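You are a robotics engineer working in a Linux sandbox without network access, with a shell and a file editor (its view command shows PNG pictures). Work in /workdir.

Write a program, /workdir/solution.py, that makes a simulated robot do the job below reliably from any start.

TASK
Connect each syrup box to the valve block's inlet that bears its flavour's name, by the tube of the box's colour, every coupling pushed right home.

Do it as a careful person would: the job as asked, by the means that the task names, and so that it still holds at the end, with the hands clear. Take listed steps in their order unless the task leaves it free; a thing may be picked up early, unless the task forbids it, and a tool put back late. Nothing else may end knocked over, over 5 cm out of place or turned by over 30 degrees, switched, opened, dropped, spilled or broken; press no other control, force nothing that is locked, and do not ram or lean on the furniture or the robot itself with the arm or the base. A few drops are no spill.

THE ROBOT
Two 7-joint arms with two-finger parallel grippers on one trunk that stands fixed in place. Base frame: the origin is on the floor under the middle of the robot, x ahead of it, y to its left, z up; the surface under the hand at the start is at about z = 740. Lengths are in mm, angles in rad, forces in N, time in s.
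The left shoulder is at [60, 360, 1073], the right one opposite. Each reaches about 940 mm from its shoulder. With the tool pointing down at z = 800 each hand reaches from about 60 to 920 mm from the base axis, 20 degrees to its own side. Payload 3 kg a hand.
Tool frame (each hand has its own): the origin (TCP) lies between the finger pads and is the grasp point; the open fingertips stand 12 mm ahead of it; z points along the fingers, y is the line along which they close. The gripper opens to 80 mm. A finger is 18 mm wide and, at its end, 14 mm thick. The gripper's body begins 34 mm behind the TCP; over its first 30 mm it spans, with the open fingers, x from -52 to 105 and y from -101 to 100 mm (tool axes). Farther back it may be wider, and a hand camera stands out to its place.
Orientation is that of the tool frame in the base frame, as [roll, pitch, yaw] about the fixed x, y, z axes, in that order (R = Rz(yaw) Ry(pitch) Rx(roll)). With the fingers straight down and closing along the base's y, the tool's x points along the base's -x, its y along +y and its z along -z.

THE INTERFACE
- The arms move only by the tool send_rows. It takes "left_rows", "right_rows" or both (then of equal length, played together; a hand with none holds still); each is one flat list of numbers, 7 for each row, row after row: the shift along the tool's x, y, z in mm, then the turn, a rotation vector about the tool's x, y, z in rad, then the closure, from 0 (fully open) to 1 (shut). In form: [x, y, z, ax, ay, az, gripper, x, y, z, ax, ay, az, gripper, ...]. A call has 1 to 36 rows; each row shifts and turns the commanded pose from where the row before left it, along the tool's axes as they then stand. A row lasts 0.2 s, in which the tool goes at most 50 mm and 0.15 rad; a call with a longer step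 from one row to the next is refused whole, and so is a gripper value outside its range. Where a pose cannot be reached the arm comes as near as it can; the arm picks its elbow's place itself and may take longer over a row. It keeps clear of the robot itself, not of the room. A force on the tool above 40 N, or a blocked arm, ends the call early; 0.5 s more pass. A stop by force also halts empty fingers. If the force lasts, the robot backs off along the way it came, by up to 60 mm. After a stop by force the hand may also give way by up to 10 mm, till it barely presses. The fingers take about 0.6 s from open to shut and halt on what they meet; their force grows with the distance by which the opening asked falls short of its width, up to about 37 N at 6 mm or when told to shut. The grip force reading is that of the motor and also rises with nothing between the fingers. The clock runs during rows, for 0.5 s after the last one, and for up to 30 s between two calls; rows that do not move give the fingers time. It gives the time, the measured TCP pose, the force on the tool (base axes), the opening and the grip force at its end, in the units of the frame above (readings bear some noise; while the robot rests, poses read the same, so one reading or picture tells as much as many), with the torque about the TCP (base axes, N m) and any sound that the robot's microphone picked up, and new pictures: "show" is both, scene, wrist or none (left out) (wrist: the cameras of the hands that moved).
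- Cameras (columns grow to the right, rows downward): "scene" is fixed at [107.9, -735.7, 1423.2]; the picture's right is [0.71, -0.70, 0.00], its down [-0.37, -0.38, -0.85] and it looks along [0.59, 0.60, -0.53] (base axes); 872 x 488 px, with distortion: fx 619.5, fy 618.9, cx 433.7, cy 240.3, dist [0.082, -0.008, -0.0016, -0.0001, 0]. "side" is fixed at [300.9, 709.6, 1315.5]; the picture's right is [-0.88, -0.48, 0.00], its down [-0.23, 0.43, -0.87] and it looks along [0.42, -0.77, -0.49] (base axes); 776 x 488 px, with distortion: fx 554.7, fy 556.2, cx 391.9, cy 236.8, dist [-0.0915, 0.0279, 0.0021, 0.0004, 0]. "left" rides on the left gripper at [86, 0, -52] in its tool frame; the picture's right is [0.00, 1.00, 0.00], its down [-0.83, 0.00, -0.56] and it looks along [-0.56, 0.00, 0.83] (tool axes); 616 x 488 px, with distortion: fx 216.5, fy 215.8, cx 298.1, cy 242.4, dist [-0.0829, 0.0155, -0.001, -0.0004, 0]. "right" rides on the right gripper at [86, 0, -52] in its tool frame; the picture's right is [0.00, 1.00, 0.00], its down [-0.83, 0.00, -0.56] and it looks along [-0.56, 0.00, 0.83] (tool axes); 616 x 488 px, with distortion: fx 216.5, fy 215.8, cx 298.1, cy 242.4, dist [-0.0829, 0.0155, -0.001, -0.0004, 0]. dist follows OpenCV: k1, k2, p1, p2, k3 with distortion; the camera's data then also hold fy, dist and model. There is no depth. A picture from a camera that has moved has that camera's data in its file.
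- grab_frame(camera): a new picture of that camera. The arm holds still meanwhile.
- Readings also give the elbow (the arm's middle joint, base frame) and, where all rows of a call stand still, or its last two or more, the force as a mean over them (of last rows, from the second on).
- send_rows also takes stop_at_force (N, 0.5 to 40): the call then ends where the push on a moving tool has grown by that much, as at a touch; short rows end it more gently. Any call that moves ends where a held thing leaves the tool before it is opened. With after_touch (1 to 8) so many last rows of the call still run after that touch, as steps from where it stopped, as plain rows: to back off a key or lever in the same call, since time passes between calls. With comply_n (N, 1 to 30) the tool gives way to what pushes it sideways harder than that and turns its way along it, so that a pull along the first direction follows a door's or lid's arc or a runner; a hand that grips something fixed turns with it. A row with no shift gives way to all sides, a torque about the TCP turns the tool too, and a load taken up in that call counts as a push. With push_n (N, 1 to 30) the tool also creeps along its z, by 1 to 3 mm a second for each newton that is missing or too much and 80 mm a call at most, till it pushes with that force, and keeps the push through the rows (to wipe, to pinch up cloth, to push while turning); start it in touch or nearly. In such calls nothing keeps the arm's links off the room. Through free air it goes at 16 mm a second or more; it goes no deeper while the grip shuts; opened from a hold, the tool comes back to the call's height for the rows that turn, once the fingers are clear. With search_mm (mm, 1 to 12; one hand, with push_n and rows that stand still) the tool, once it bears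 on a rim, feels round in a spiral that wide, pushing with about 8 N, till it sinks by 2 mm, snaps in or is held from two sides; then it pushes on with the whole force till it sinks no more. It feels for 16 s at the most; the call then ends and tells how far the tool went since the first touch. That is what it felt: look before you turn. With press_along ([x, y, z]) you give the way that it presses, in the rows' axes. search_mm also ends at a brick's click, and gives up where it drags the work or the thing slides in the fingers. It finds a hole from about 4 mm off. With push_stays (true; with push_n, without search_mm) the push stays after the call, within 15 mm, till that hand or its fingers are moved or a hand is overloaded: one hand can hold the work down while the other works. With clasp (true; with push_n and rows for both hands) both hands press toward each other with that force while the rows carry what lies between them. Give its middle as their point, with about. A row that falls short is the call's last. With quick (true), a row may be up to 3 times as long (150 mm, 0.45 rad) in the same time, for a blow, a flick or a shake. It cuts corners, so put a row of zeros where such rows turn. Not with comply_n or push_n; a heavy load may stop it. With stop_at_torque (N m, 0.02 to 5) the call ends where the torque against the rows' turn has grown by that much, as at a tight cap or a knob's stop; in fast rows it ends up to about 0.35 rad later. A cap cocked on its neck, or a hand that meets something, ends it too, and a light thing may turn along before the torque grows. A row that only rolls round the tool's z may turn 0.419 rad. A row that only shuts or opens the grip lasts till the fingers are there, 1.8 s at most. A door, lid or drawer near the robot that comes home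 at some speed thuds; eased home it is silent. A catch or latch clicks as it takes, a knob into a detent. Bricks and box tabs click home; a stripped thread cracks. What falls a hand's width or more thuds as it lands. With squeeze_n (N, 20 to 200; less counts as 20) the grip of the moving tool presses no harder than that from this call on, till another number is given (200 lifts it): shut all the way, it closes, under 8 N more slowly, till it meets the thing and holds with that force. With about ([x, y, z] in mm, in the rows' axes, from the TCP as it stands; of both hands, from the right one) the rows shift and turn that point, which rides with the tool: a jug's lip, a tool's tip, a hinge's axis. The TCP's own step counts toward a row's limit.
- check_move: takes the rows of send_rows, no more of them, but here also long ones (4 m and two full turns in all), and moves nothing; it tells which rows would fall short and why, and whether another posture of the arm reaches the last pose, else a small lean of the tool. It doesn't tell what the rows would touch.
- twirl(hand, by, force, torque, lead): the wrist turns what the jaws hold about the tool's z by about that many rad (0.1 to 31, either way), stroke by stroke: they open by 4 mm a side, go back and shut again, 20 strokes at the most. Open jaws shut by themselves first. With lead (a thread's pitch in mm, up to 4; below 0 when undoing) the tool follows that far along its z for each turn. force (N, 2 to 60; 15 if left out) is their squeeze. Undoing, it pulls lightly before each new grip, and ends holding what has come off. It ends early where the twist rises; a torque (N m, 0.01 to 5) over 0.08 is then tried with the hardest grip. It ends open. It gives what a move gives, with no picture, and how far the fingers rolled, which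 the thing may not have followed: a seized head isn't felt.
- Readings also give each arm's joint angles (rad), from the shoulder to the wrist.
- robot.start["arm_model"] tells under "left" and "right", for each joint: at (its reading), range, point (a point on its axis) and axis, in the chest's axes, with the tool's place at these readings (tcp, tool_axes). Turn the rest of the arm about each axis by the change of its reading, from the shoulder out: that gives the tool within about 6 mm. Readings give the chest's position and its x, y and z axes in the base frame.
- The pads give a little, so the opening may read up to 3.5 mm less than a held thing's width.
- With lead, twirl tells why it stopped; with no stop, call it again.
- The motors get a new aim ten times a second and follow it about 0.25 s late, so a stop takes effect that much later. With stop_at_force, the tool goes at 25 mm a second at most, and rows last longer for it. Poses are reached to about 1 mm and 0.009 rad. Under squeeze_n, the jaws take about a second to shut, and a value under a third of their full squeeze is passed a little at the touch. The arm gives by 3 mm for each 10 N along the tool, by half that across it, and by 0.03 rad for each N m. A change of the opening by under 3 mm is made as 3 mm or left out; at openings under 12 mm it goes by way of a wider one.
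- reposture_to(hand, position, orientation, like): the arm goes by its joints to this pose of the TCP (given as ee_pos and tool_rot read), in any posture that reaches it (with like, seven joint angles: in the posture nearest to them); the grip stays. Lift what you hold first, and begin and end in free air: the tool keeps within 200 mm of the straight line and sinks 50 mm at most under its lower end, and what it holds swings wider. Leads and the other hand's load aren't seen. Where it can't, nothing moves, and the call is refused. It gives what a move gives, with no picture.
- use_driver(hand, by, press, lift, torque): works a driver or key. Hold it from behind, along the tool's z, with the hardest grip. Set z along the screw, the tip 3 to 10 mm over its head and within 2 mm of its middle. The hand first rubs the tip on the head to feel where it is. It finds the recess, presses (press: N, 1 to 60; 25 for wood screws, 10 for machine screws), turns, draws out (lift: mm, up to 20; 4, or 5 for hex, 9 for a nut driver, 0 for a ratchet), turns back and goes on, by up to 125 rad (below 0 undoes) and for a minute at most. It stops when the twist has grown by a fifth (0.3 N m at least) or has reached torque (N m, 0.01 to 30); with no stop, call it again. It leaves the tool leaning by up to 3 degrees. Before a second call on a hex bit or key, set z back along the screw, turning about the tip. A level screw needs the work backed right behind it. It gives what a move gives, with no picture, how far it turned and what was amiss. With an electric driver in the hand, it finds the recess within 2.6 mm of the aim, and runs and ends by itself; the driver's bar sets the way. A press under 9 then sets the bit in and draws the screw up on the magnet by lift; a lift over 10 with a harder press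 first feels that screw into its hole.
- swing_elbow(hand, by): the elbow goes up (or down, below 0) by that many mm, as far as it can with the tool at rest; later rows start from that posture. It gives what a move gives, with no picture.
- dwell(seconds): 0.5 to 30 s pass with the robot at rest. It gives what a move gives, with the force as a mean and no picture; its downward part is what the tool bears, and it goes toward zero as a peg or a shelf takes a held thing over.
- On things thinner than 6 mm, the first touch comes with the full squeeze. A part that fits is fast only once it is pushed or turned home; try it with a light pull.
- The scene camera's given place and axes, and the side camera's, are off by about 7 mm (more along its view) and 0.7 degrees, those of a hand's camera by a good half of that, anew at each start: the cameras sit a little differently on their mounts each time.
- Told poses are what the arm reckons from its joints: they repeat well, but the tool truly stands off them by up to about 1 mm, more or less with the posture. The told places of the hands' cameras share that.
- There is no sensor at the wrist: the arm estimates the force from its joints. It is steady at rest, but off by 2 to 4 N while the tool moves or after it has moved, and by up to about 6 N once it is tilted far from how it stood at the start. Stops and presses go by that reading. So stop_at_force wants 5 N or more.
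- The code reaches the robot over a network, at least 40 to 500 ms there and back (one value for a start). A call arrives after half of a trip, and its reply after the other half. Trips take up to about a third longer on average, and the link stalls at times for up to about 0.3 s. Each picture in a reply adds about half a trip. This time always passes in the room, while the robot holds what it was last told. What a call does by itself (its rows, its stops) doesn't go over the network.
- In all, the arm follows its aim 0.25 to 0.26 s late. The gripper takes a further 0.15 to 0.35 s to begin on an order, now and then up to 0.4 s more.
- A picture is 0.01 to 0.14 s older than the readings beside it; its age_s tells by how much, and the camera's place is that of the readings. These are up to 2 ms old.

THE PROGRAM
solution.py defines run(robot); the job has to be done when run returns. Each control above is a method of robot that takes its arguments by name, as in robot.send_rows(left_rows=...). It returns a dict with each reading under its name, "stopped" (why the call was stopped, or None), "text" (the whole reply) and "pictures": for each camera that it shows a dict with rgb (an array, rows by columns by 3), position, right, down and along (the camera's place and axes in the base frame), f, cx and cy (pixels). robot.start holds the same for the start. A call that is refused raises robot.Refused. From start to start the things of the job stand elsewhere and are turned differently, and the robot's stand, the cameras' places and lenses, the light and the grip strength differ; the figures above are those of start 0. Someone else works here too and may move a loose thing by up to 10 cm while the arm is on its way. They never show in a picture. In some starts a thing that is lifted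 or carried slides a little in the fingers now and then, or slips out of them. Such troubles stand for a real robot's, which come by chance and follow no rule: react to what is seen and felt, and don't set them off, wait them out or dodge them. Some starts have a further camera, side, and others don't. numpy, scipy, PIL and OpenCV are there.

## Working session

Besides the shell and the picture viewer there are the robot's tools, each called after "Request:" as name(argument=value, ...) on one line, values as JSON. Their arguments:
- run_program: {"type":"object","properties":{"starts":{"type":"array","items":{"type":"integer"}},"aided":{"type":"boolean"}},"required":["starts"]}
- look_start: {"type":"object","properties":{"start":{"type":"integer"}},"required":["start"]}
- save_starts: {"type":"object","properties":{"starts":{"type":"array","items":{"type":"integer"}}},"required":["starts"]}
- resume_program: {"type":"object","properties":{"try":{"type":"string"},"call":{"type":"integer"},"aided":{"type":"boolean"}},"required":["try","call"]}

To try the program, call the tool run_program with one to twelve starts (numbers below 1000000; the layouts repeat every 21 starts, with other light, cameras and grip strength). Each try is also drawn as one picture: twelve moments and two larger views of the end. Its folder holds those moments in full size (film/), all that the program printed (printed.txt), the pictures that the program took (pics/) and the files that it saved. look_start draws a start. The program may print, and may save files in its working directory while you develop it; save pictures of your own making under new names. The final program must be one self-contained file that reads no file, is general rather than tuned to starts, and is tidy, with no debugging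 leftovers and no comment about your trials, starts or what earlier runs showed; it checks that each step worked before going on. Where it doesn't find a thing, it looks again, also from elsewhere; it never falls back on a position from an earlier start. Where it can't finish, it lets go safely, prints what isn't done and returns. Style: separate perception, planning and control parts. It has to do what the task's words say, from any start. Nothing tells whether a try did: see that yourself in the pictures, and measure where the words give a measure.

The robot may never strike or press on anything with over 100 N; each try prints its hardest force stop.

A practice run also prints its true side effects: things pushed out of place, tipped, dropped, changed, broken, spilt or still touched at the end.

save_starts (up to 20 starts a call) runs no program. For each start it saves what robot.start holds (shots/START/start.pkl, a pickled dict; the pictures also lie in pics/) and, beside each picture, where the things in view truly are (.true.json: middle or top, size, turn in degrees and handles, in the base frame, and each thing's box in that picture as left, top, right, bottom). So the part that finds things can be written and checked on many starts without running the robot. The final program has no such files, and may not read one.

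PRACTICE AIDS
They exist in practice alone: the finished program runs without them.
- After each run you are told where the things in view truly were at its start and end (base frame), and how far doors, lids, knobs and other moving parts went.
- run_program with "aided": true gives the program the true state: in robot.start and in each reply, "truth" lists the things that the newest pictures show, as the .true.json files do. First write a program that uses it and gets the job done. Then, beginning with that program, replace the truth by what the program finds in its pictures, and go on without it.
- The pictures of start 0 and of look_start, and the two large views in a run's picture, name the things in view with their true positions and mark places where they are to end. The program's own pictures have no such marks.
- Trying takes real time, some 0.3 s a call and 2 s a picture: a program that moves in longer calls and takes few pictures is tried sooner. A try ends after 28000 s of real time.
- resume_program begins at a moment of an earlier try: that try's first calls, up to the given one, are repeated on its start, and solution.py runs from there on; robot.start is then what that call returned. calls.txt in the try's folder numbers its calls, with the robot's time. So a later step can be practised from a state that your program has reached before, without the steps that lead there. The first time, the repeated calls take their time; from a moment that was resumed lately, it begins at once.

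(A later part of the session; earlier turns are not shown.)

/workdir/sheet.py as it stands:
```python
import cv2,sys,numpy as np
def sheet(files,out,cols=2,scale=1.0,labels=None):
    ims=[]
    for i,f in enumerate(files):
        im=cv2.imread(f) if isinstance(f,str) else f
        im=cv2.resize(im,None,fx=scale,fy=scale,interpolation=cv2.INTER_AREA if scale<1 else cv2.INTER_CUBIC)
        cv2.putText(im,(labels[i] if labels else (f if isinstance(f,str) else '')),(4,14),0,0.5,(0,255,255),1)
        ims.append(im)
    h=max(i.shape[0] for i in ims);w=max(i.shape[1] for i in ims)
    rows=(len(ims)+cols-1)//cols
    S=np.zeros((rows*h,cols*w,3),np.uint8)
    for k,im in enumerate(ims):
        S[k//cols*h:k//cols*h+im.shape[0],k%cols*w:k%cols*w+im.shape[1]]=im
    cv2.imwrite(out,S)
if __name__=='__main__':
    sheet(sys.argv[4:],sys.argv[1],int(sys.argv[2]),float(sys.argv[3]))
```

```bash
cd /workdir && cat src/f_scene.py src/i_eyes.py
```

```text
# ---------------------------------------------------------------------------------------------
# Planning: what is known of the work place, and the room that the hand needs in it
# ---------------------------------------------------------------------------------------------

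def block_of_points(xs, ys, zs, step=14.0):
    axes = [np.linspace(*span, int(np.ptp(span) / step) + 2) for span in (xs, ys, zs)]
    return np.stack(np.meshgrid(*axes), -1).reshape(-1, 3)


HAND = np.concatenate([block_of_points((-9, 9), (-28, 28), (-34, 12)),          # fingers
                       block_of_points((-20, 20), (-101, 101), (-60, -35)),     # body, front
                       block_of_points((-32, 32), (-101, 101), (-150, -62)),    # body, back
                       block_of_points((-53, -32), (-18, 18), (-80, -45)),      # block on its far side
                       block_of_points((32, 100), (-18, 18), (-90, -49)),       # camera
                       block_of_points((-52, 52), (-52, 52), (-290, -110), 30)])


@dataclass(eq=False)
class Tube:
    colour: int
    box: Port
    inlet: Port
    ends: list = field(default_factory=list)    # where its loose couplings were seen or left
    course: np.ndarray = None                   # points along it from right to left, while it lies loose
    covers: list = field(default_factory=list)  # the loose tubes that lie on it
    stuck: np.ndarray = None                    # where a coupling lay that could not be got at
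    shifts: int = 0                             # how often it was moved to make order
    tries: int = 0                              # how often it was set about

    @property
    def side(self):
        """1 where its box is to the left of its inlet, -1 where to the right."""
        return 1 if self.box.centre[1] > self.inlet.centre[1] else -1

    @property
    def open_ports(self):
        return [port for port in (self.box, self.inlet) if not port.plugged]

    def end_toward(self, side):
        return max(self.ends, key=lambda end: side * end.centre[1])

    def note(self, old, new):
        self.ends = [new if end is old else end for end in self.ends]
        return new


@dataclass
class Scene:
    boxes: list
    inlets: list
    table_z: float
    edges: tuple = None         # the table's front x, left y and right y
    palette: np.ndarray = None
    tubes: list = None

    @property
    def middle(self):
        return np.mean([inlet.centre for inlet in self.inlets], axis=0)

    @property
    def face_x(self):
        return min(port.centre[0] for port in self.boxes + self.inlets)

    @property
    def looped(self):
        """The tubes that are plugged in at one end or both."""
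        return [tube for tube in self.tubes if len(tube.open_ports) < 2]

    @property
    def loose(self):
        """The tubes that were last seen lying on the table from end to end."""
        return [tube for tube in self.tubes if tube.course is not None]

    def brink(self, side):
        """How far out along the row the table reaches on a side."""
        return side * self.edges[side]

    def solids(self):
        """Boxes, block and plugged couplings as (front middle, heading, depth, width, bottom, top)."""
        span = np.linalg.norm(self.inlets[0].centre - self.inlets[-1].centre)
        solids = [(box.centre, box.heading, BOX_DEPTH, BOX_WIDTH, -PORT_HEIGHT, BOX_HEIGHT - PORT_HEIGHT)
                  for box in self.boxes]
        solids.append((self.middle, self.inlets[0].heading, BLOCK_DEPTH, span + 2 * BLOCK_MARGIN,
                       -PORT_HEIGHT, BLOCK_HEIGHT - PORT_HEIGHT))
        return solids + [(port.centre - 44 * port.way_in, port.heading, 44.0, 26.0, -PORT_HEIGHT, 12.0)
                         for port in self.boxes + self.inlets if port.plugged]

    def clearance(self, points):
        """How far each point is from the nearest solid; below 0 inside one."""
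        nearest = np.inf
        for front, heading, depth, width, bottom, top in self.solids():
            local = (points - front) @ np.column_stack([level(heading), across(heading), UP])
            outside = np.abs(local - [depth / 2, 0, (bottom + top) / 2]) - [depth / 2, width / 2, (top - bottom) / 2]
            nearest = np.minimum(nearest, np.linalg.norm(np.maximum(outside, 0), axis=-1)
                                 + np.minimum(outside.max(-1), 0))
        return nearest

    def room(self, pose):
        """How far the hand is from the nearest solid in a pose."""
        return float(self.clearance(pose[0] + HAND @ pose[1].T).min())

    def inside_edges(self, points):
        """How far points are from the table's nearest edge."""
        front, left, right = self.edges
        return np.minimum(points[..., 0] - front, np.minimum(left - points[..., 1], points[..., 1] - right))

    def plan_grid(self, y_range, height, step=PLAN_STEP):
        xs, ys = np.arange(self.edges[0] - 90, self.face_x + 60, step), np.arange(*y_range, step)
        return np.stack([*np.meshgrid(xs, ys, indexing="ij"), np.full((len(xs), len(ys)), self.table_z + height)], -1)


def between(start, goal, step=40.0, turn=0.12):
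    """Poses on the straight way from one pose to another, without the first."""
    spin = Rotation.from_matrix(start[1].T @ goal[1]).as_rotvec()
    count = int(max(1, np.ceil(np.linalg.norm(goal[0] - start[0]) / step), np.ceil(np.linalg.norm(spin) / turn)))
    return [(start[0] + share * (goal[0] - start[0]), start[1] @ Rotation.from_rotvec(share * spin).as_matrix())
            for share in np.arange(1, count + 1) / count]


def raised(pose, height):
    """The pose, straight above itself at no less than a height."""
    return np.array([*pose[0][:2], max(pose[0][2], height)]), pose[1]


def shifted(pose, shift):
    return pose[0] + shift, pose[1]


def route(scene, start, goal, height=95.0):
    """Way points from one pose to another: over the tubes, clear of the solids, turning by way of heading 0."""
    first, last = (raised(pose, scene.table_z + height) for pose in (start, goal))
    headings = wrap(np.array([heading_of(pose[1][:, 1]) - np.pi / 2 for pose in (start, goal)]))
    for back in (np.inf, -70.0, -120.0, -170.0, -220.0):
        near, far = ((np.array([min(pose[0][0], scene.face_x + back), *pose[0][1:]]), pose[1]) for pose in (first, last))
        halfway = [((near[0] + far[0]) / 2, tool_axes(headings.mean(), rad(15)))]
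        crossing = [near] + halfway * bool(np.ptp(headings) > 2.6) + [far]
        if all(scene.room(pose) > 8 for a, b in zip(crossing, crossing[1:]) for pose in [a] + between(a, b, 25.0)):
            break
    return [first, *crossing, last, goal]


def backed_off(scene, pose):
    """The pose, drawn back from the row as far as the hand needs room."""
    while scene.room(pose) < 15:
        pose = shifted(pose, -10 * level(0.0))
    return pose


def within_reach(side, pose):
    """The pose, drawn toward an arm's shoulder as far as its wrist needs."""
    span = np.append((pose[0] - WRIST_BACK * pose[1][:, 2])[:2] - SHOULDER * [1, side], 0.0)
    return shifted(pose, -max(np.linalg.norm(span) - 770, 0) * unit(span))


def look_pose(eye, target):
    """The tool's pose that has its camera at eye, looking toward the row with target in the picture."""
    tilt = np.clip(np.arctan2(target[0] - eye[0], eye[2] - target[2]) - rad(31), rad(-10), rad(35))
    axes = tool_axes(0.0, tilt)
    return np.asarray(eye, float) - axes @ CAMERA_PLACE, axes


def parking_pose(side):
    return np.array([500.0, side * 480.0, ROUGH_TABLE_Z + 340]), tool_axes(0.0, 0.0)


def first_looks(side):
    """Poses over the height of the boxes from which to find the row."""
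    return [(np.array([670.0, side * y, ROUGH_TABLE_Z + 235]), tool_axes(0.0, rad(28))) for y in (340, 100)]


def survey_looks(ports, side):
    """Poses for one hand that face its half of the row, varied enough to calibrate its camera."""
    middle = np.median([port.centre for port in ports if not port.on_box] or [ports[0].centre], axis=0)
    outer = max(side * (port.centre[1] - middle[1]) for port in ports)
    x, z = min(port.centre[0] for port in ports), middle[2]
    looks = ((35, 0, 95, 20, 80), (15, 40, 125, 100, 100), (-10, 0, 95, 60, 180), (30, 0, 105, outer / 2, 130),
             (0, 75, 165, outer - 130, 70), (-10, 0, 95, outer - 60, 180), (30, -30, 110, outer - 40, 100),
             (30, 0, 100, outer + 15, 140))
    return [(np.array([x - back, side * max(side * middle[1] + out, -20), z + up]), tool_axes(side * rad(turn), rad(tilt)))
            for tilt, turn, back, out, up in looks]


def close_looks(scene, point):
    """Three poses that see a point on the table from places in a triangle."""
    x = min(point[0] - 20, scene.face_x - 150)
    eyes = ((x, point[1] + 65, 195), (x - 95, point[1], 165), (x, point[1] - 65, 195))
    return [look_pose(np.array(eye) + scene.table_z * UP, point) for eye in eyes]


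def table_looks(scene, side):
    """Poses for one hand that see its half of the table, from the edge inward."""
    x, z = scene.face_x, scene.table_z
    return [look_pose([x - 170 - 100 * (i % 2), y, z + 210], [x - 150, y, z])
            for i, y in enumerate(side * np.linspace(scene.brink(side) - 70, -10, 5))]


def box_looks(point):
    """Poses that face a box's front from well away."""
    return [(point + [-back, aside, up], tool_axes(0.0, rad(30)))
            for back, aside, up in ((190, -60, 170), (150, -20, 110), (190, 20, 110), (150, 60, 170))]


def read_scene(views, port_z, mounts):
    """The scene that the views show; None unless every box has its inlet beyond doubt."""
    ports = find_ports(views, port_z)
    for _ in range(2):
        if len(ports) < 4:
            return None
        calibrate(views, ports, mounts)
        ports = settle_ports(views, ports)
        boxes, inlets = ([port for port in ports if port.on_box == kind] for kind in (True, False))
        if len(boxes) != len(inlets) or len(inlets) < 2:
            return None
        line_up(inlets)
        for box in boxes:
            box.heading = face_heading(views, box)
    error = calibrate(views, ports, mounts)
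    scene = Scene(boxes, inlets, np.mean([port.centre[2] for port in ports]) - PORT_HEIGHT)
    partners, margin = match_names(views, boxes, inlets)
    foot = scene.middle - PORT_HEIGHT * UP
    reaches = [find_edge(views, foot, -level(0.0), (120, 450), (-300, 300)),
               find_edge(views, foot, across(0.0), (boxes[0].centre[1] - foot[1] + 60, 900), (30, 200)),
               find_edge(views, foot, -across(0.0), (foot[1] - boxes[-1].centre[1] + 60, 900), (-200, -30))]
    if error > 0.2 or margin < 0.15 or None in reaches:
        return None
    scene.edges = foot[0] - reaches[0], foot[1] + reaches[1], foot[1] - reaches[2]
    scene.palette = np.array([box_colour(views, box) for box in boxes])
    scene.tubes = [Tube(colour, box, inlet) for colour, (box, inlet) in enumerate(zip(boxes, partners))]
    return scene


def has_moved(views, port):
    return not any(np.linalg.norm(at_height(*pair, port.centre) - port.centre) < 3 for pair in sightings(views, port))


def place_box(scene, views, tube):
    """Finds a tube's box again by the colour of its port. Tells whether the views show it."""
    for port in settle_ports(views, find_ports(views, tube.box.centre[2])):
        if port.on_box and np.abs(np.angle(box_colour(views, port) / scene.palette)).argmin() == tube.colour:
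            for _ in range(2):
                port.centre = triangulate(sightings(views, port), port.centre)[0]
                port.heading = face_heading(views, port)
            tube.box.centre, tube.box.heading = port.centre, port.heading
            return True
    return False


def loose_couplings(scene, views, colour, y_range):
    """The couplings of a colour that are not plugged in, the best fitting first."""
    found = []
    for height in (8.0, 30.0, -20.0, -55.0):
        grid = scene.plan_grid(y_range, height)
        shaped = [view for view in views if view.pose()[0][2] > scene.table_z + 110]
        for guess in spot_couplings(shaped, colour, grid, scene.clearance(grid + (8.0 - height) * UP) > 0):
            nearest = sorted((view for view in shaped if view.sees(guess.centre)), key=lambda view: view.distance(guess.centre))
            coupling = fit_coupling(nearest[:4], guess)
            if (coupling and coupling.misfit < 0.21
                    and all(np.linalg.norm(coupling.centre - port.centre) > 30 for port in scene.boxes + scene.inlets)
                    and all(np.linalg.norm(coupling.centre - other.centre) > 14 for other in found)):
                found.append(rested(scene, coupling))
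        if found:
            break
    return sorted(found, key=lambda coupling: coupling.misfit)


def note_courses(scene, views):
    """Notes how the tubes run that are not plugged in, and which of them lies on which."""
    grid = scene.plan_grid(np.array(scene.edges[:0:-1]) + [-15, 15], 6.0)[:, ::2]
    plans = plan_views(views, grid) * (scene.clearance(grid) > 0)
    runs = [trace_tube(plans, tube.colour) for tube in scene.tubes]
    for tube, run in zip(scene.tubes, runs):
        points = grid[run]
        whole = len(points) > 0 and abs(np.linalg.norm(points[0] - points[-1]) - END_TO_END) < 90
        tube.course = points if whole and len(tube.open_ports) == 2 else None
    for tube in scene.tubes:
        tube.covers = [other for other in scene.loose
                       if other is not tube and tube in scene.loose and lies_on(plans, runs, other.colour, tube.colour)]


def note_ends(scene, views):
    """Notes the loose couplings. One too many means that a port has lost its own."""
    for tube in scene.tubes:
        if tube.course is not None:
            ends = [Coupling(tube.colour, tube.course[5 * side], -side * np.pi / 2) for side in (1, -1)]
        else:
            ends = loose_couplings(scene, views, tube.colour, scene.edges[:0:-1])
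        for port in (tube.box, tube.inlet):
            if port.plugged and len(ends) > len(tube.open_ports):
                port.plugged = shows_coupling(views, port, tube.colour)
        tube.ends = ends[:len(tube.open_ports)]


def shows_coupling(views, port, colour):
    """Whether a coupling of that colour stands out of a port."""
    points = port.centre - np.outer(np.arange(12.0, 30.0, 2.0), port.way_in)
    nearest = sorted((view for view in views if view.sees(points).all()), key=lambda view: view.distance(port.centre))
    return occupied(nearest[:4], points, [colour], strict=False).mean() > 0.4


def rested(scene, coupling):
    """A coupling found about at the table's height lies flat on it."""
    if coupling.centre[2] < scene.table_z + 10.0 and scene.inside_edges(coupling.centre) > 0:
        coupling.centre[2], coupling.pitch = scene.table_z + 8.0, 0.0
    return coupling

# ---------------------------------------------------------------------------------------------
# Control: moving about and looking
# ---------------------------------------------------------------------------------------------

class Crew:
    """Both arms, and what they have seen. One arm works at a time while the other is parked."""

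    def __init__(self, robot):
        self.robot, self.mounts = robot, {hand: np.zeros(6) for hand in SIDE}
        self.arms = {side: Arm(robot, hand, self.mounts) for hand, side in SIDE.items()}
        self.scene = None

    def way_to(self, arm, pose, height=95.0):
        return route(self.scene, arm.pose, pose, height) if self.scene else [raised(arm.pose, pose[0][2]), pose]

    def park(self, arm):
        if not arm.is_at(parking_pose(arm.side), 15.0, 0.1):
            arm.travel(self.way_to(arm, parking_pose(arm.side), 230.0), 48.0, 0.14)
        if arm.twist > 0.45:
            arm.straighten()

    def call_on(self, side):
        self.park(self.arms[-side])
        return self.arms[side]

    def look(self, arm, pose):
        return tint(arm.look(self.way_to(arm, pose)), self.scene.palette, self.scene.table_z)

    def look_on(self, arm, pose):
        return self.look(arm, backed_off(self.scene, within_reach(arm.side, pose)))

    def survey(self):
        """Finds the boxes, the inlets and which belongs to which, and calibrates the hands' cameras."""
        port_z, views = ROUGH_TABLE_Z + PORT_HEIGHT, []
        for side in (-1, 1):
            arm = self.call_on(side)
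            views += [arm.look([pose]) for pose in first_looks(side)]
        for offset in ((0, 0, 0), (-25, 30, 15), (-50, -30, -10)):
            ports = find_ports(views, port_z)
            for side in (1, -1):
                arm = self.call_on(side)
                poses = survey_looks(ports, side) if ports else first_looks(side)
                views += [arm.look([shifted(pose, offset)]) for pose in poses]
            self.scene = read_scene(views, port_z, self.mounts)
            if self.scene:
                return
        raise Mishap("the boxes and their inlets were not made out")

    def scan(self):
        """Looks the whole table over: how the tubes lie, and whether a box has been moved."""
        views = []
        for side in sorted(self.arms, key=lambda side: self.arms[side].is_at(parking_pose(side), 15.0, 0.1)):
            arm = self.call_on(side)
            if arm.twist > 0.7:
                self.park(arm)
            views += [self.look_on(arm, pose) for pose in table_looks(self.scene, side)]
        note_courses(self.scene, views)
        note_ends(self.scene, views)
        print("scan", *(f"{t.colour}{'~' * (t.course is not None)}{[o.colour for o in t.covers] or ''}:" + "/".join("%d,%d" % tuple(e.centre[:2]) for e in t.ends) for t in self.scene.tubes if t.open_ports))  #D
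        for tube in self.scene.tubes:
            if not tube.box.plugged and has_moved(views, tube.box):
                arm = self.call_on(tube.side)
                found = place_box(self.scene, [self.look_on(arm, pose) for pose in box_looks(tube.box.centre)], tube)
                print("   box looked for", tube.colour, found, tube.box)  #D

    def inspect(self, arm, end):
        """A close look at the coupling that was at or near a place; None if there is none."""
        if arm.twist > 0.7:
            self.park(arm)
        for _ in range(2):
            poses = close_looks(self.scene, end.centre)
            poses = poses if arm.pose[0][1] > end.centre[1] else poses[::-1]
            views = [self.look_on(arm, pose) for pose in poses]
            span = end.centre[1] + np.array([-230, 230])
            found = loose_couplings(self.scene, views, end.colour, span)
            if not found:
                return None
            coupling = min(found, key=lambda other: np.linalg.norm(other.centre - end.centre))
            if abs(coupling.centre[1] - end.centre[1]) < 70:
                break
            end = coupling
        grid = self.scene.plan_grid(span, 8.0)
        others = [other for colour in range(len(self.scene.palette))
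                  for other in spot_couplings(views, colour, grid, self.scene.clearance(grid) > 0)
                  if np.linalg.norm(other.centre - coupling.centre) > 12 or colour != coupling.colour]
        return Sight(coupling, views, others)
```

```bash
cd /workdir && cat src/h_arm.py; cat lg.sh; cat pic.py; cat devtail.py; cat t_plan.py
```

```text
# ---------------------------------------------------------------------------------------------
# Control: one arm
# ---------------------------------------------------------------------------------------------

class Mishap(Exception):
    """A step did not work; the job looks again and goes on from what it finds."""


class Arm:
    def __init__(self, robot, hand, mounts):
        self.robot, self.hand, self.mounts = robot, hand, mounts
        self.side, self.reply, self.closure = SIDE[hand], robot.start, 1.0
        self.grip = None            # the kind of grip with which the fingers hold something
        self.tip = None             # the held coupling's tip in the tool frame
        self.way_down = None        # poses that lead to where what is held can be let go
        self.heard_snap = False

    def reading(self, name):
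        return np.asarray(self.reply[f"{self.hand}_{name}"], float)

    @property
    def pose(self):
        return self.reading("ee_pos"), Rotation.from_euler("xyz", self.reading("tool_rot")).as_matrix()

    @property
    def force(self):
        return self.reading("ft_force")

    @property
    def width(self):
        return float(self.reading("gripper_width"))

    def is_at(self, pose, distance, angle):
        return np.linalg.norm(self.pose[0] - pose[0]) < distance and np.allclose(self.pose[1], pose[1], atol=angle)

    def rows(self, way, step, turn):
        rows, here = [], self.pose
        for goal in way:
            if np.linalg.norm(goal[0] - here[0]) < 0.01 and np.allclose(goal[1], here[1], atol=1e-4):
                continue
            for pose in between(here, goal, step, turn):
                rows.append([*here[1].T @ (pose[0] - here[0]),
                             *Rotation.from_matrix(here[1].T @ pose[1]).as_rotvec(), self.closure])
                here = pose
        return rows

    def send(self, rows, show="none", **options):
        """Plays rows, in as many calls as they need. Gives why they were stopped, or None."""
        for first in range(0, len(rows), 36):
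            flat = [float(value) for row in rows[first:first + 36] for value in row]
            self.reply = self.robot.send_rows(**{f"{self.hand}_rows": flat}, **options,
                                              show=show if first + 36 >= len(rows) else "none")
            self.heard_snap |= "snap" in self.reply["text"]
            if self.reply["stopped"]:
                break
        return self.reply["stopped"]

    def still(self, count):
        return [[0.0] * 6 + [self.closure]] * count

    def move(self, way, step=40.0, turn=0.12, rest=0, **options):
        return self.send(self.rows(way, step, turn) + self.still(rest) or self.still(1), **options)

    def travel(self, way, step=40.0, turn=0.12, **options):
        """A move through free air, which has to end where it should with what it holds."""
        stopped = self.move(way, step, turn, **options)
        self.check_hold()
        if stopped:
            raise Mishap(f"the {self.hand} arm was stopped: {stopped}")
        if np.linalg.norm(self.pose[0] - way[-1][0]) > 25:
            raise Mishap(f"the {self.hand} arm fell short")

    def check_hold(self):
        if self.grip and self.width < 0.7 * self.grip.widths[0]:
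            self.grip = None
            raise Mishap("the tube slipped out of the fingers")

    def ease(self, goal):
        """A slow move that ends where the hand or what it holds meets something. Tells whether it got there."""
        stopped = not self.is_at(goal, 1.5, 0.015) and self.move([goal], 10.0, 0.05, stop_at_force=10.0)
        self.check_hold()
        return not stopped

    def draw(self, goal):
        """A slow move that drags a tube. Where the tube catches, it eases off and tries from aside."""
        for aside in ([-20, 0, 15], [-20, 0, 25], [45, 0, -10], [-45, 0, 20]):
            back = unit(self.pose[0] - goal[0] + 1e-6)
            if self.ease(goal):
                return
            print("  the tube caught", self.pose[0].round(), self.force)  #D
            self.ease(shifted(self.pose, 25 * back))
            self.ease(shifted(self.pose, aside))
        raise Mishap("the tube is caught on something")

    def settle(self, pose, tolerance=0.4):
        for _ in range(3):
            if not self.is_at(pose, tolerance, 0.004):
                self.travel([pose], rest=1)

    def reaches(self, way):
        rows = self.rows(way, 2000.0, 1.5)
        reply = self.robot.check_move(**{f"{self.hand}_rows": [float(value) for row in rows for value in row]})
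        return "short" not in reply["text"]

    def straighten(self):
        """Brings the arm back to a posture like that of the start, with the tool where it is."""
        like = self.robot.start[f"{self.hand}_joint angles"]
        try:
            self.reply = self.robot.reposture_to(hand=self.hand, like=[float(angle) for angle in like],
                                                 position=self.reading("ee_pos").tolist(),
                                                 orientation=self.reading("tool_rot").tolist())
        except self.robot.Refused as refusal:
            print(f"the {self.hand} arm keeps its posture: {refusal}")

    @property
    def twist(self):
        """How far the upper arm is rolled away from the plain posture with the elbow on top."""
        return abs(self.reading("joint angles")[2])

    def set_opening(self, opening, **options):
        self.closure = 1 - opening / 80
        return self.send(self.still(1), **options)

    def view(self):
        picture = self.reply["pictures"].get(self.hand) or self.robot.grab_frame(camera=self.hand)["pictures"][self.hand]
        return View(picture, self.hand, self.mounts, self.width)

    def look(self, way, step=45.0):
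        self.travel(way, step, 0.14, rest=1, show="wrist")
        return self.view()
#!/bin/bash
# lg.sh RUN [from] [to]
python3 - "$@" <<'PY'
import sys,re
a=int(sys.argv[2]) if len(sys.argv)>2 else 0; b=int(sys.argv[3]) if len(sys.argv)>3 else 10**6
for l in open(f'/workdir/runs/{sys.argv[1]}/log.txt'):
    m=re.match(r'\[(\d+) (\d+)s\]',l)
    if m and a<=int(m[1])<=b:
        l=re.sub(r'(?<=.)\[\d+ \d+s\]','',l); l=re.sub(r' \d+s\]',']',l,count=1); l=re.sub(r' +',' ',l).replace('[ ','[').replace('coupling ','c').replace('heading','h').replace('pitch','p').replace('it is too ','').replace('there is no room for the','no room').replace('moving it to','->').replace('. ',' ').replace('.]',']')
        print(l.rstrip()[:150])
PY
# pic.py RUN call_from call_to [n] [scale]: pictures taken between those calls
import glob,os,sys,json,re
from sheet import sheet
D='runs/'+sys.argv[1]; a,b=int(sys.argv[2]),int(sys.argv[3]); n=int(sys.argv[4]) if len(sys.argv)>4 else 6; sc=float(sys.argv[5]) if len(sys.argv)>5 else 0.7
num=lambda f:int(os.path.basename(f).split('_')[0])
fs=sorted(glob.glob(D+'/pics/*.png'),key=num)
idx={}
if os.path.exists(D+'/shots.txt'):
    cs=[int(l) for l in open(D+'/shots.txt')]
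    own=[f for f in fs if num(f)>0][-len(cs):]
    idx={f:c for f,c in zip(own,cs)}
else: idx={f:num(f) for f in fs}
sel=[f for f in fs if a<=idx.get(f,-1)<=b]
print([idx[f] for f in sel])
if len(sel)>n: sel=[sel[round(i*(len(sel)-1)/(n-1))] for i in range(n)]
sheet(sel,'view/a.jpg',3,sc,[f'{idx[f]} '+os.path.basename(f) for f in sel])


import sys,types,pickle,builtins
np.set_printoptions(precision=1,suppress=True,linewidth=200)
class Spy:
    def __init__(s,robot,n=0): s._r=robot; s.n=n; s.start=robot.start; s.t=robot.start['time']; s.Refused=robot.Refused
    def __getattr__(s,k):
        f=getattr(s._r,k)
        def g(*a,**kw):
            s.n+=1; r=f(*a,**kw)
            if r.get('pictures'): open('shots.txt','a').write(f'{s.n}\n'*len(r['pictures']))
            if 'time' in r and k!='check_move': s.t=r['time']
            if r.get('stopped') and not kw.get('stop_at_force') and not kw.get('search_mm'): print('   STOP',r['stopped'][:110])
            if 'thud' in r.get('text',''): print('   THUD')
            return r
        return g
def begin(robot,state=None):
    m=types.ModuleType('lib'); sys.modules['lib']=m
    for c in (Port,Coupling,Tube,Scene,Grip): c.__module__='lib'; setattr(m,c.__name__,c)
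    st=pickle.load(open(state,'rb')) if state else dict(n=0)
    spy=Spy(robot,st['n']); job=Job(spy)
    if state:
        job.mounts.update(st['mounts']); job.scene=st['scene']
        for k,a in job.arms.items(): a.closure=st['arms'][k]['closure']
    log=open('log.txt','a')
    def pr(*a,**k):
        builtins.print(f'[{spy.n} {spy.t:.0f}s]',*a,flush=True,file=log,**k)
        if a and str(a[0]).startswith(('Looking','Not done','Giving','While','The ')): builtins.print(f'[{spy.n}]',str(a[0])[:90])
    begin.__globals__['print']=pr
    def peek(arm):
        r=robot.grab_frame(camera='scene'); spy.n+=1; open('shots.txt','a').write(f'{spy.n}\n')
        pr('    peek',arm.pose[0].round(),' '.join(t['name'][0]+'%d,%d,%d'%(t['centre'][0],t['centre'][1],t['centre'][2]-740) for t in r.get('truth',[]) if 'coupling' in t['name'] and not (abs(t['centre'][2]-792)<3 and t['centre'][0]>740)))
    if PEEK: job.spy=peek
    def save():
        pickle.dump(dict(n=spy.n,mounts=job.mounts,scene=job.scene,arms={k:dict(closure=a.closure) for k,a in job.arms.items()}),open(f'state{spy.n}.pkl','wb')); pr('saved')
    job.save=save
    return spy,job
def run(robot):
    spy,job=begin(robot,STATE)
    try:
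        if not STATE:
            job.survey()
            print(job.scene.middle,np.array(job.scene.edges))
        job.work()
    finally:
        job.finish()
PEEK=True
STATE=None
from offl import *
import sys
def load(run,a,b):
    D='runs/'+run
    f=sorted(glob.glob(D+'/state*.pkl'),key=lambda f:int(f.split('state')[-1][:-4]))[0]
    st=pickle.load(open(f,'rb')); s=st['scene']
    vs=views(D,st['mounts'])
    num=lambda f:int(os.path.basename(f).split('_')[0])
    fs=sorted(glob.glob(D+'/pics/*.png'),key=num)
    if os.path.exists(D+'/shots.txt'):
        cs=[int(l) for l in open(D+'/shots.txt')]
        own=[num(f) for f in fs if num(f)>0][-len(cs):]; idx=dict(zip(own,cs))
        vs=[v for v in vs if a<=idx.get(v.n,-1)<=b]
    else: vs=[v for v in vs if v.n>0][:20]
    for v in vs: v.opening=0; tint(v,s.palette,s.table_z)
    return s,vs
def mosaic(s,vs,h=6.0,step=1.0):
    g=s.plan_grid(s.edges[:0:-1],h,step)[70:-50]
    d=np.array([np.where(v.sees(g),np.linalg.norm(g-v.pose()[0],axis=-1)**2/np.maximum(v.pose()[0][2]-g[...,2],1),1e9) for v in vs])
    k=d.argmin(0); im=np.zeros(g.shape[:2]+(3,),np.float32)
    for i,v in enumerate(vs): im[k==i]=v.sample(g)[k==i]
    return g,im
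if __name__=='__main__':
    out=[]
    for run,a,b in (('030_start5',1,24),('030_start12',1,24),('030_start12',150,160),('030_start52',1,24),('030_start52',68,81)):
        s,vs=load(run,a,b); g,im=mosaic(s,vs); im=im[::-1,::-1,::-1].astype(np.uint8)
        im=cv2.resize(im,(1500,300)); cv2.putText(im,f'{run} {a} {len(vs)}',(5,20),0,0.6,(0,255,255),1); out.append(im)
    cv2.imwrite('view/a.jpg',np.vstack(out))
```

```bash
cd /workdir && ./lg.sh 034_start90 | grep -v "rolls\|saved\|grip \[" | head -120
```

```text
[23] [794.9 -0.6 792.9] [538.9 635.1 -555.3]
[35] scan 0~:735,-135/754,416 1~[4]:648,-219/622,308 2~:744,-249/775,290 3~:658,-339/699,203 4~:523,-117/678,398
[35] == shift 4 -1 460 None -1
[40] c4 at [522 -117.5 734.5], h -119 p -14: no room fingers
[43] -> [617 -475] by [90 0]
[68] scan 0~:735,-132/754,416 1~[4]:648,-219/622,308 2~:744,-249/774,290 3~:660,-339/699,203 4~:612,-477/627,71
[68] == shift 3 -1 460 None -1
[72] c3 at [657.5 -337 749 ], h -95 p 0: None
[75] -> [665 -475] by [90 0]
[100] scan 0~:735,-132/754,416 1~[4]:648,-219/624,308 2~:744,-249/775,290 3~:664,-474/687,71 4~:612,-477/625,68
[100] == shift 0 1 540 None 1
[103] c0 at [754.8 409.3 749 ], h 84 p 0: near the row
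[106] -> [659 555] by [-90 26]
[129] scan 0~:729,20/658,554 1~[4]:648,-219/622,308 2~:744,-249/775,290 3~:664,-474/688,68 4~:612,-477/625,68
[129] == shift 1 1 540 None 1
[132] holding 4
[133] -> [614 -477] by [90 0]
[143] c1 at [622.9 303.3 749 ], h 70 p 0: None
[146] -> [617 555] by [-90 0]
[174] scan 0~:729,20/658,557 1~:627,14/616,557 2~:744,-249/775,290 3~:664,-474/688,68 4~:613,-474/607,71
[174] == shift 1 -1 -27 653.8895931288771 1
[179] c1 at [628.9 14.8 749 ], h -84 p 0: no room fingers
[180] -> [659 15] by [90 0]
[205] scan 0~:729,20/658,554 1~:663,14/615,554 2~:744,-249/777,290 3~:664,-474/687,71 4~:613,-474/607,71
[205] == shift 4 1 60 653.8895931288771 1
[210] c4 at [611.1 63.9 749 ], h 91 p 0: None
[211] -> [677 64] by [-90 0]
[233] scan 0~:729,20/658,554 1~:660,14/615,554 2~:744,-249/777,290 3~:666,-474/693,68 4~:612,-471/676,68
[233] == tube 2
[237] c2 at [775.7 287.3 749 ], h 79 p 0: near the row
[238] -> [665 287] by [-90 30]
[254] c2 at [664.4 286.5 749 ], h 107 p 0: near the row
[255] -> [665 347] by [-90 0]
[273] c2 at [662.6 346.5 749 ], h 99 p 0: None
[281] port off by [array([-0.8, 0.3, 0 ])]
[293] found 10.1 off [0 0.3 -0.1] 11.1/-9 11.6/-8 15.5/-5! 16.0/-9 15.9/-0 True
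[302] c2 at [768.8 -163.9 749 ], h -38 p 0: near the row
[303] hauling it to [659 -142] from [707.1 -108.4 750.2] [-43 0 26] True
[319] c2 at [656.3 -229.2 749 ], h -82 p 0: no room fingers
[320] -> [647 -259] by [90 0]
[338] c2 at [646.2 -259.3 749 ], h -85 p 0: no room fingers
[339] -> [647 -259] by [90 0]
[357] c2 at [648.7 -258.6 749 ], h -83 p 0: no room fingers
[358] -> [653 -214] by [90 0]
[376] c2 at [658.9 -217.3 749 ], h -67 p 0: no room fingers
[377] -> [665 -187] by [90 0]
[392] c2 at [670.1 -191.1 749 ], h -56 p 0: no room fingers
[393] -> [593 -176] by [90 0]
[401] THUD
[406] c2 at [592 -182.2 749 ], h -65 p 0: None
[425] found 11.1 off [0 0.2 -0.3] 11.7/-7 12.5/-10 14.2/-10 16.9/-7! 17.0/-13 16.9/1 True
[438] scan 0~:703,17/657,554 1: 3~:666,-468/690,74 4~:609,-468/670,74
[438] == tube 4
[442] c4 at [609 -470.5 749 ], h -93 p 0: None
[457] peek [648 -404 1297] r656,557,9 r701,14,9 y363,281,-731 y520,774,-731 b689,72,8 b663,-472,9 p647,-507,60 p649,-387,548
[460] peek [644 -28 877] r656,557,9 r701,14,9 y363,281,-731 y520,774,-731 b686,62,9 b669,-484,8 p612,-530,9 p644,-10,129
[472] found 12.7 off [0 2.4 -0.5] 13.1/-8 14.0/-12 16.9/-5! 17.8/-8 17.8/1 True
[475] peek [742 -41 847] r656,557,9 r701,14,9 y363,281,-731 y520,774,-731 b686,62,9 b669,-484,8 p602,-473,9
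[480] c4 at [601.6 -469.9 749 ], h -82 p 0: None
[488] port off by [array([-1.4, 0.3, 0 ])]
[499] found 11.4 off [0.1 0.5 -0.2] 12.6/-9 13.2/-11 16.0/-7! 16.5/-9 16.5/-0 True
[512] scan 0~:703,20/657,554 1: 3~:672,-480/688,62
[512] == tube 3
[517] c3 at [670.3 -480.6 749 ], h -95 p 0: None
[531] peek [651 -398 1296] r678,398,9 r711,-149,8 y363,281,-731 y520,774,-731 b650,-503,63 b651,-381,546
[534] peek [645 56 877] r678,398,9 r711,-149,8 y363,281,-731 y520,774,-731 b674,-445,9 b646,73,127
[546] found 11.3 off [0 1 0.2] 12.2/-5 15.2/-5 17.1/-12! 17.1/-8 17.1/-2 True
[549] peek [742 41 845] r678,398,9 r711,-149,8 y363,281,-731 y520,774,-731 b634,-379,9
[554] c3 at [632.3 -375.4 749 ], h -71 p 0: None
[564] port off by [array([-0.6, 0.3, 0 ])]
[578] found 10.7 off [0 0.6 0 ] 11.4/-9 11.8/-12 12.6/-13 13.2/-13 17.0/-5! 17.1/-11 17.1/-2 True
[591] scan 0~:709,-144/679,401 1:
[591] == shift 0 1 540 None 1
[594] c0 at [679 393.9 749 ], h 92 p 0: None
[597] -> [677 555] by [-90 0]
[619] scan 0~:697,14/676,557 1:
[619] == tube 0
[623] c0 at [677.8 555.4 749 ], h 90 p 0: None
[638] peek [645 485 1297] r645,467,548 r647,585,60 y363,281,-731 y520,774,-731
[641] peek [645 70 875] r645,52,126 r653,572,9 y363,281,-731 y520,774,-731
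[658] found 9.3 off [0 0.6 -2.3] 9.7/-10 10.1/-14 10.5/-9 11.5/-16 12.0/-16 12.6/-18 14.6/-12 16.7/-15! 16.6/-9 16.6/-3 True
[661] peek [742 85 844] r638,517,9 y363,281,-731 y520,774,-731
[664] c0 at [636.9 512.1 749 ], h 75 p 0: None
[671] port off by [array([0.6, -0.4, 0 ])]
[687] found 10.6 off [0 -0.1 0.8] 11.3/-11 11.6/-11 12.1/-15 12.6/-16 12.7/-15 14.1/-15 16.8/-11! 16.8/-11 16.8/1 True
[701] scan 1:
[701] == tube 1
[701] Looking again, since no loose end of the tube is in sight.
[712] scan 1:
[712] == tube 1
[712] Looking again, since no loose end of the tube is in sight.
[723] scan 1:
[723] == tube 1
[723] Looking again, since no loose end of the tube is in sight.
[734] scan 1:
[734] == tube 1
[734] Looking again, since no loose end of the tube is in sight.
[745] scan 1:
[745] == tube 1
[745] Looking again, since no loose end of the tube is in sight.
[757] scan 1:
[757] == tube 1
[757] Looking again, since no loose end of the tube is in sight.
[768] scan 1:
[770] Not done: the tube of box 2 from the left is not in its box.
[770] Not done: the tube of box 2 from the left is not in its inlet.
```

```bash
cd /workdir && python3 pic.py 034_start90 230 410 12 0.75
```

```text
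[230, 231, 232, 233, 235, 236, 237, 239, 252, 253, 254, 256, 271, 272, 273, 275, 281, 297, 298, 299, 300, 301, 302, 317, 318, 319, 321, 336, 337, 338, 340, 355, 356, 357, 359, 374, 375, 376, 378, 390, 391, 392, 394, 404, 405, 406, 408]
```

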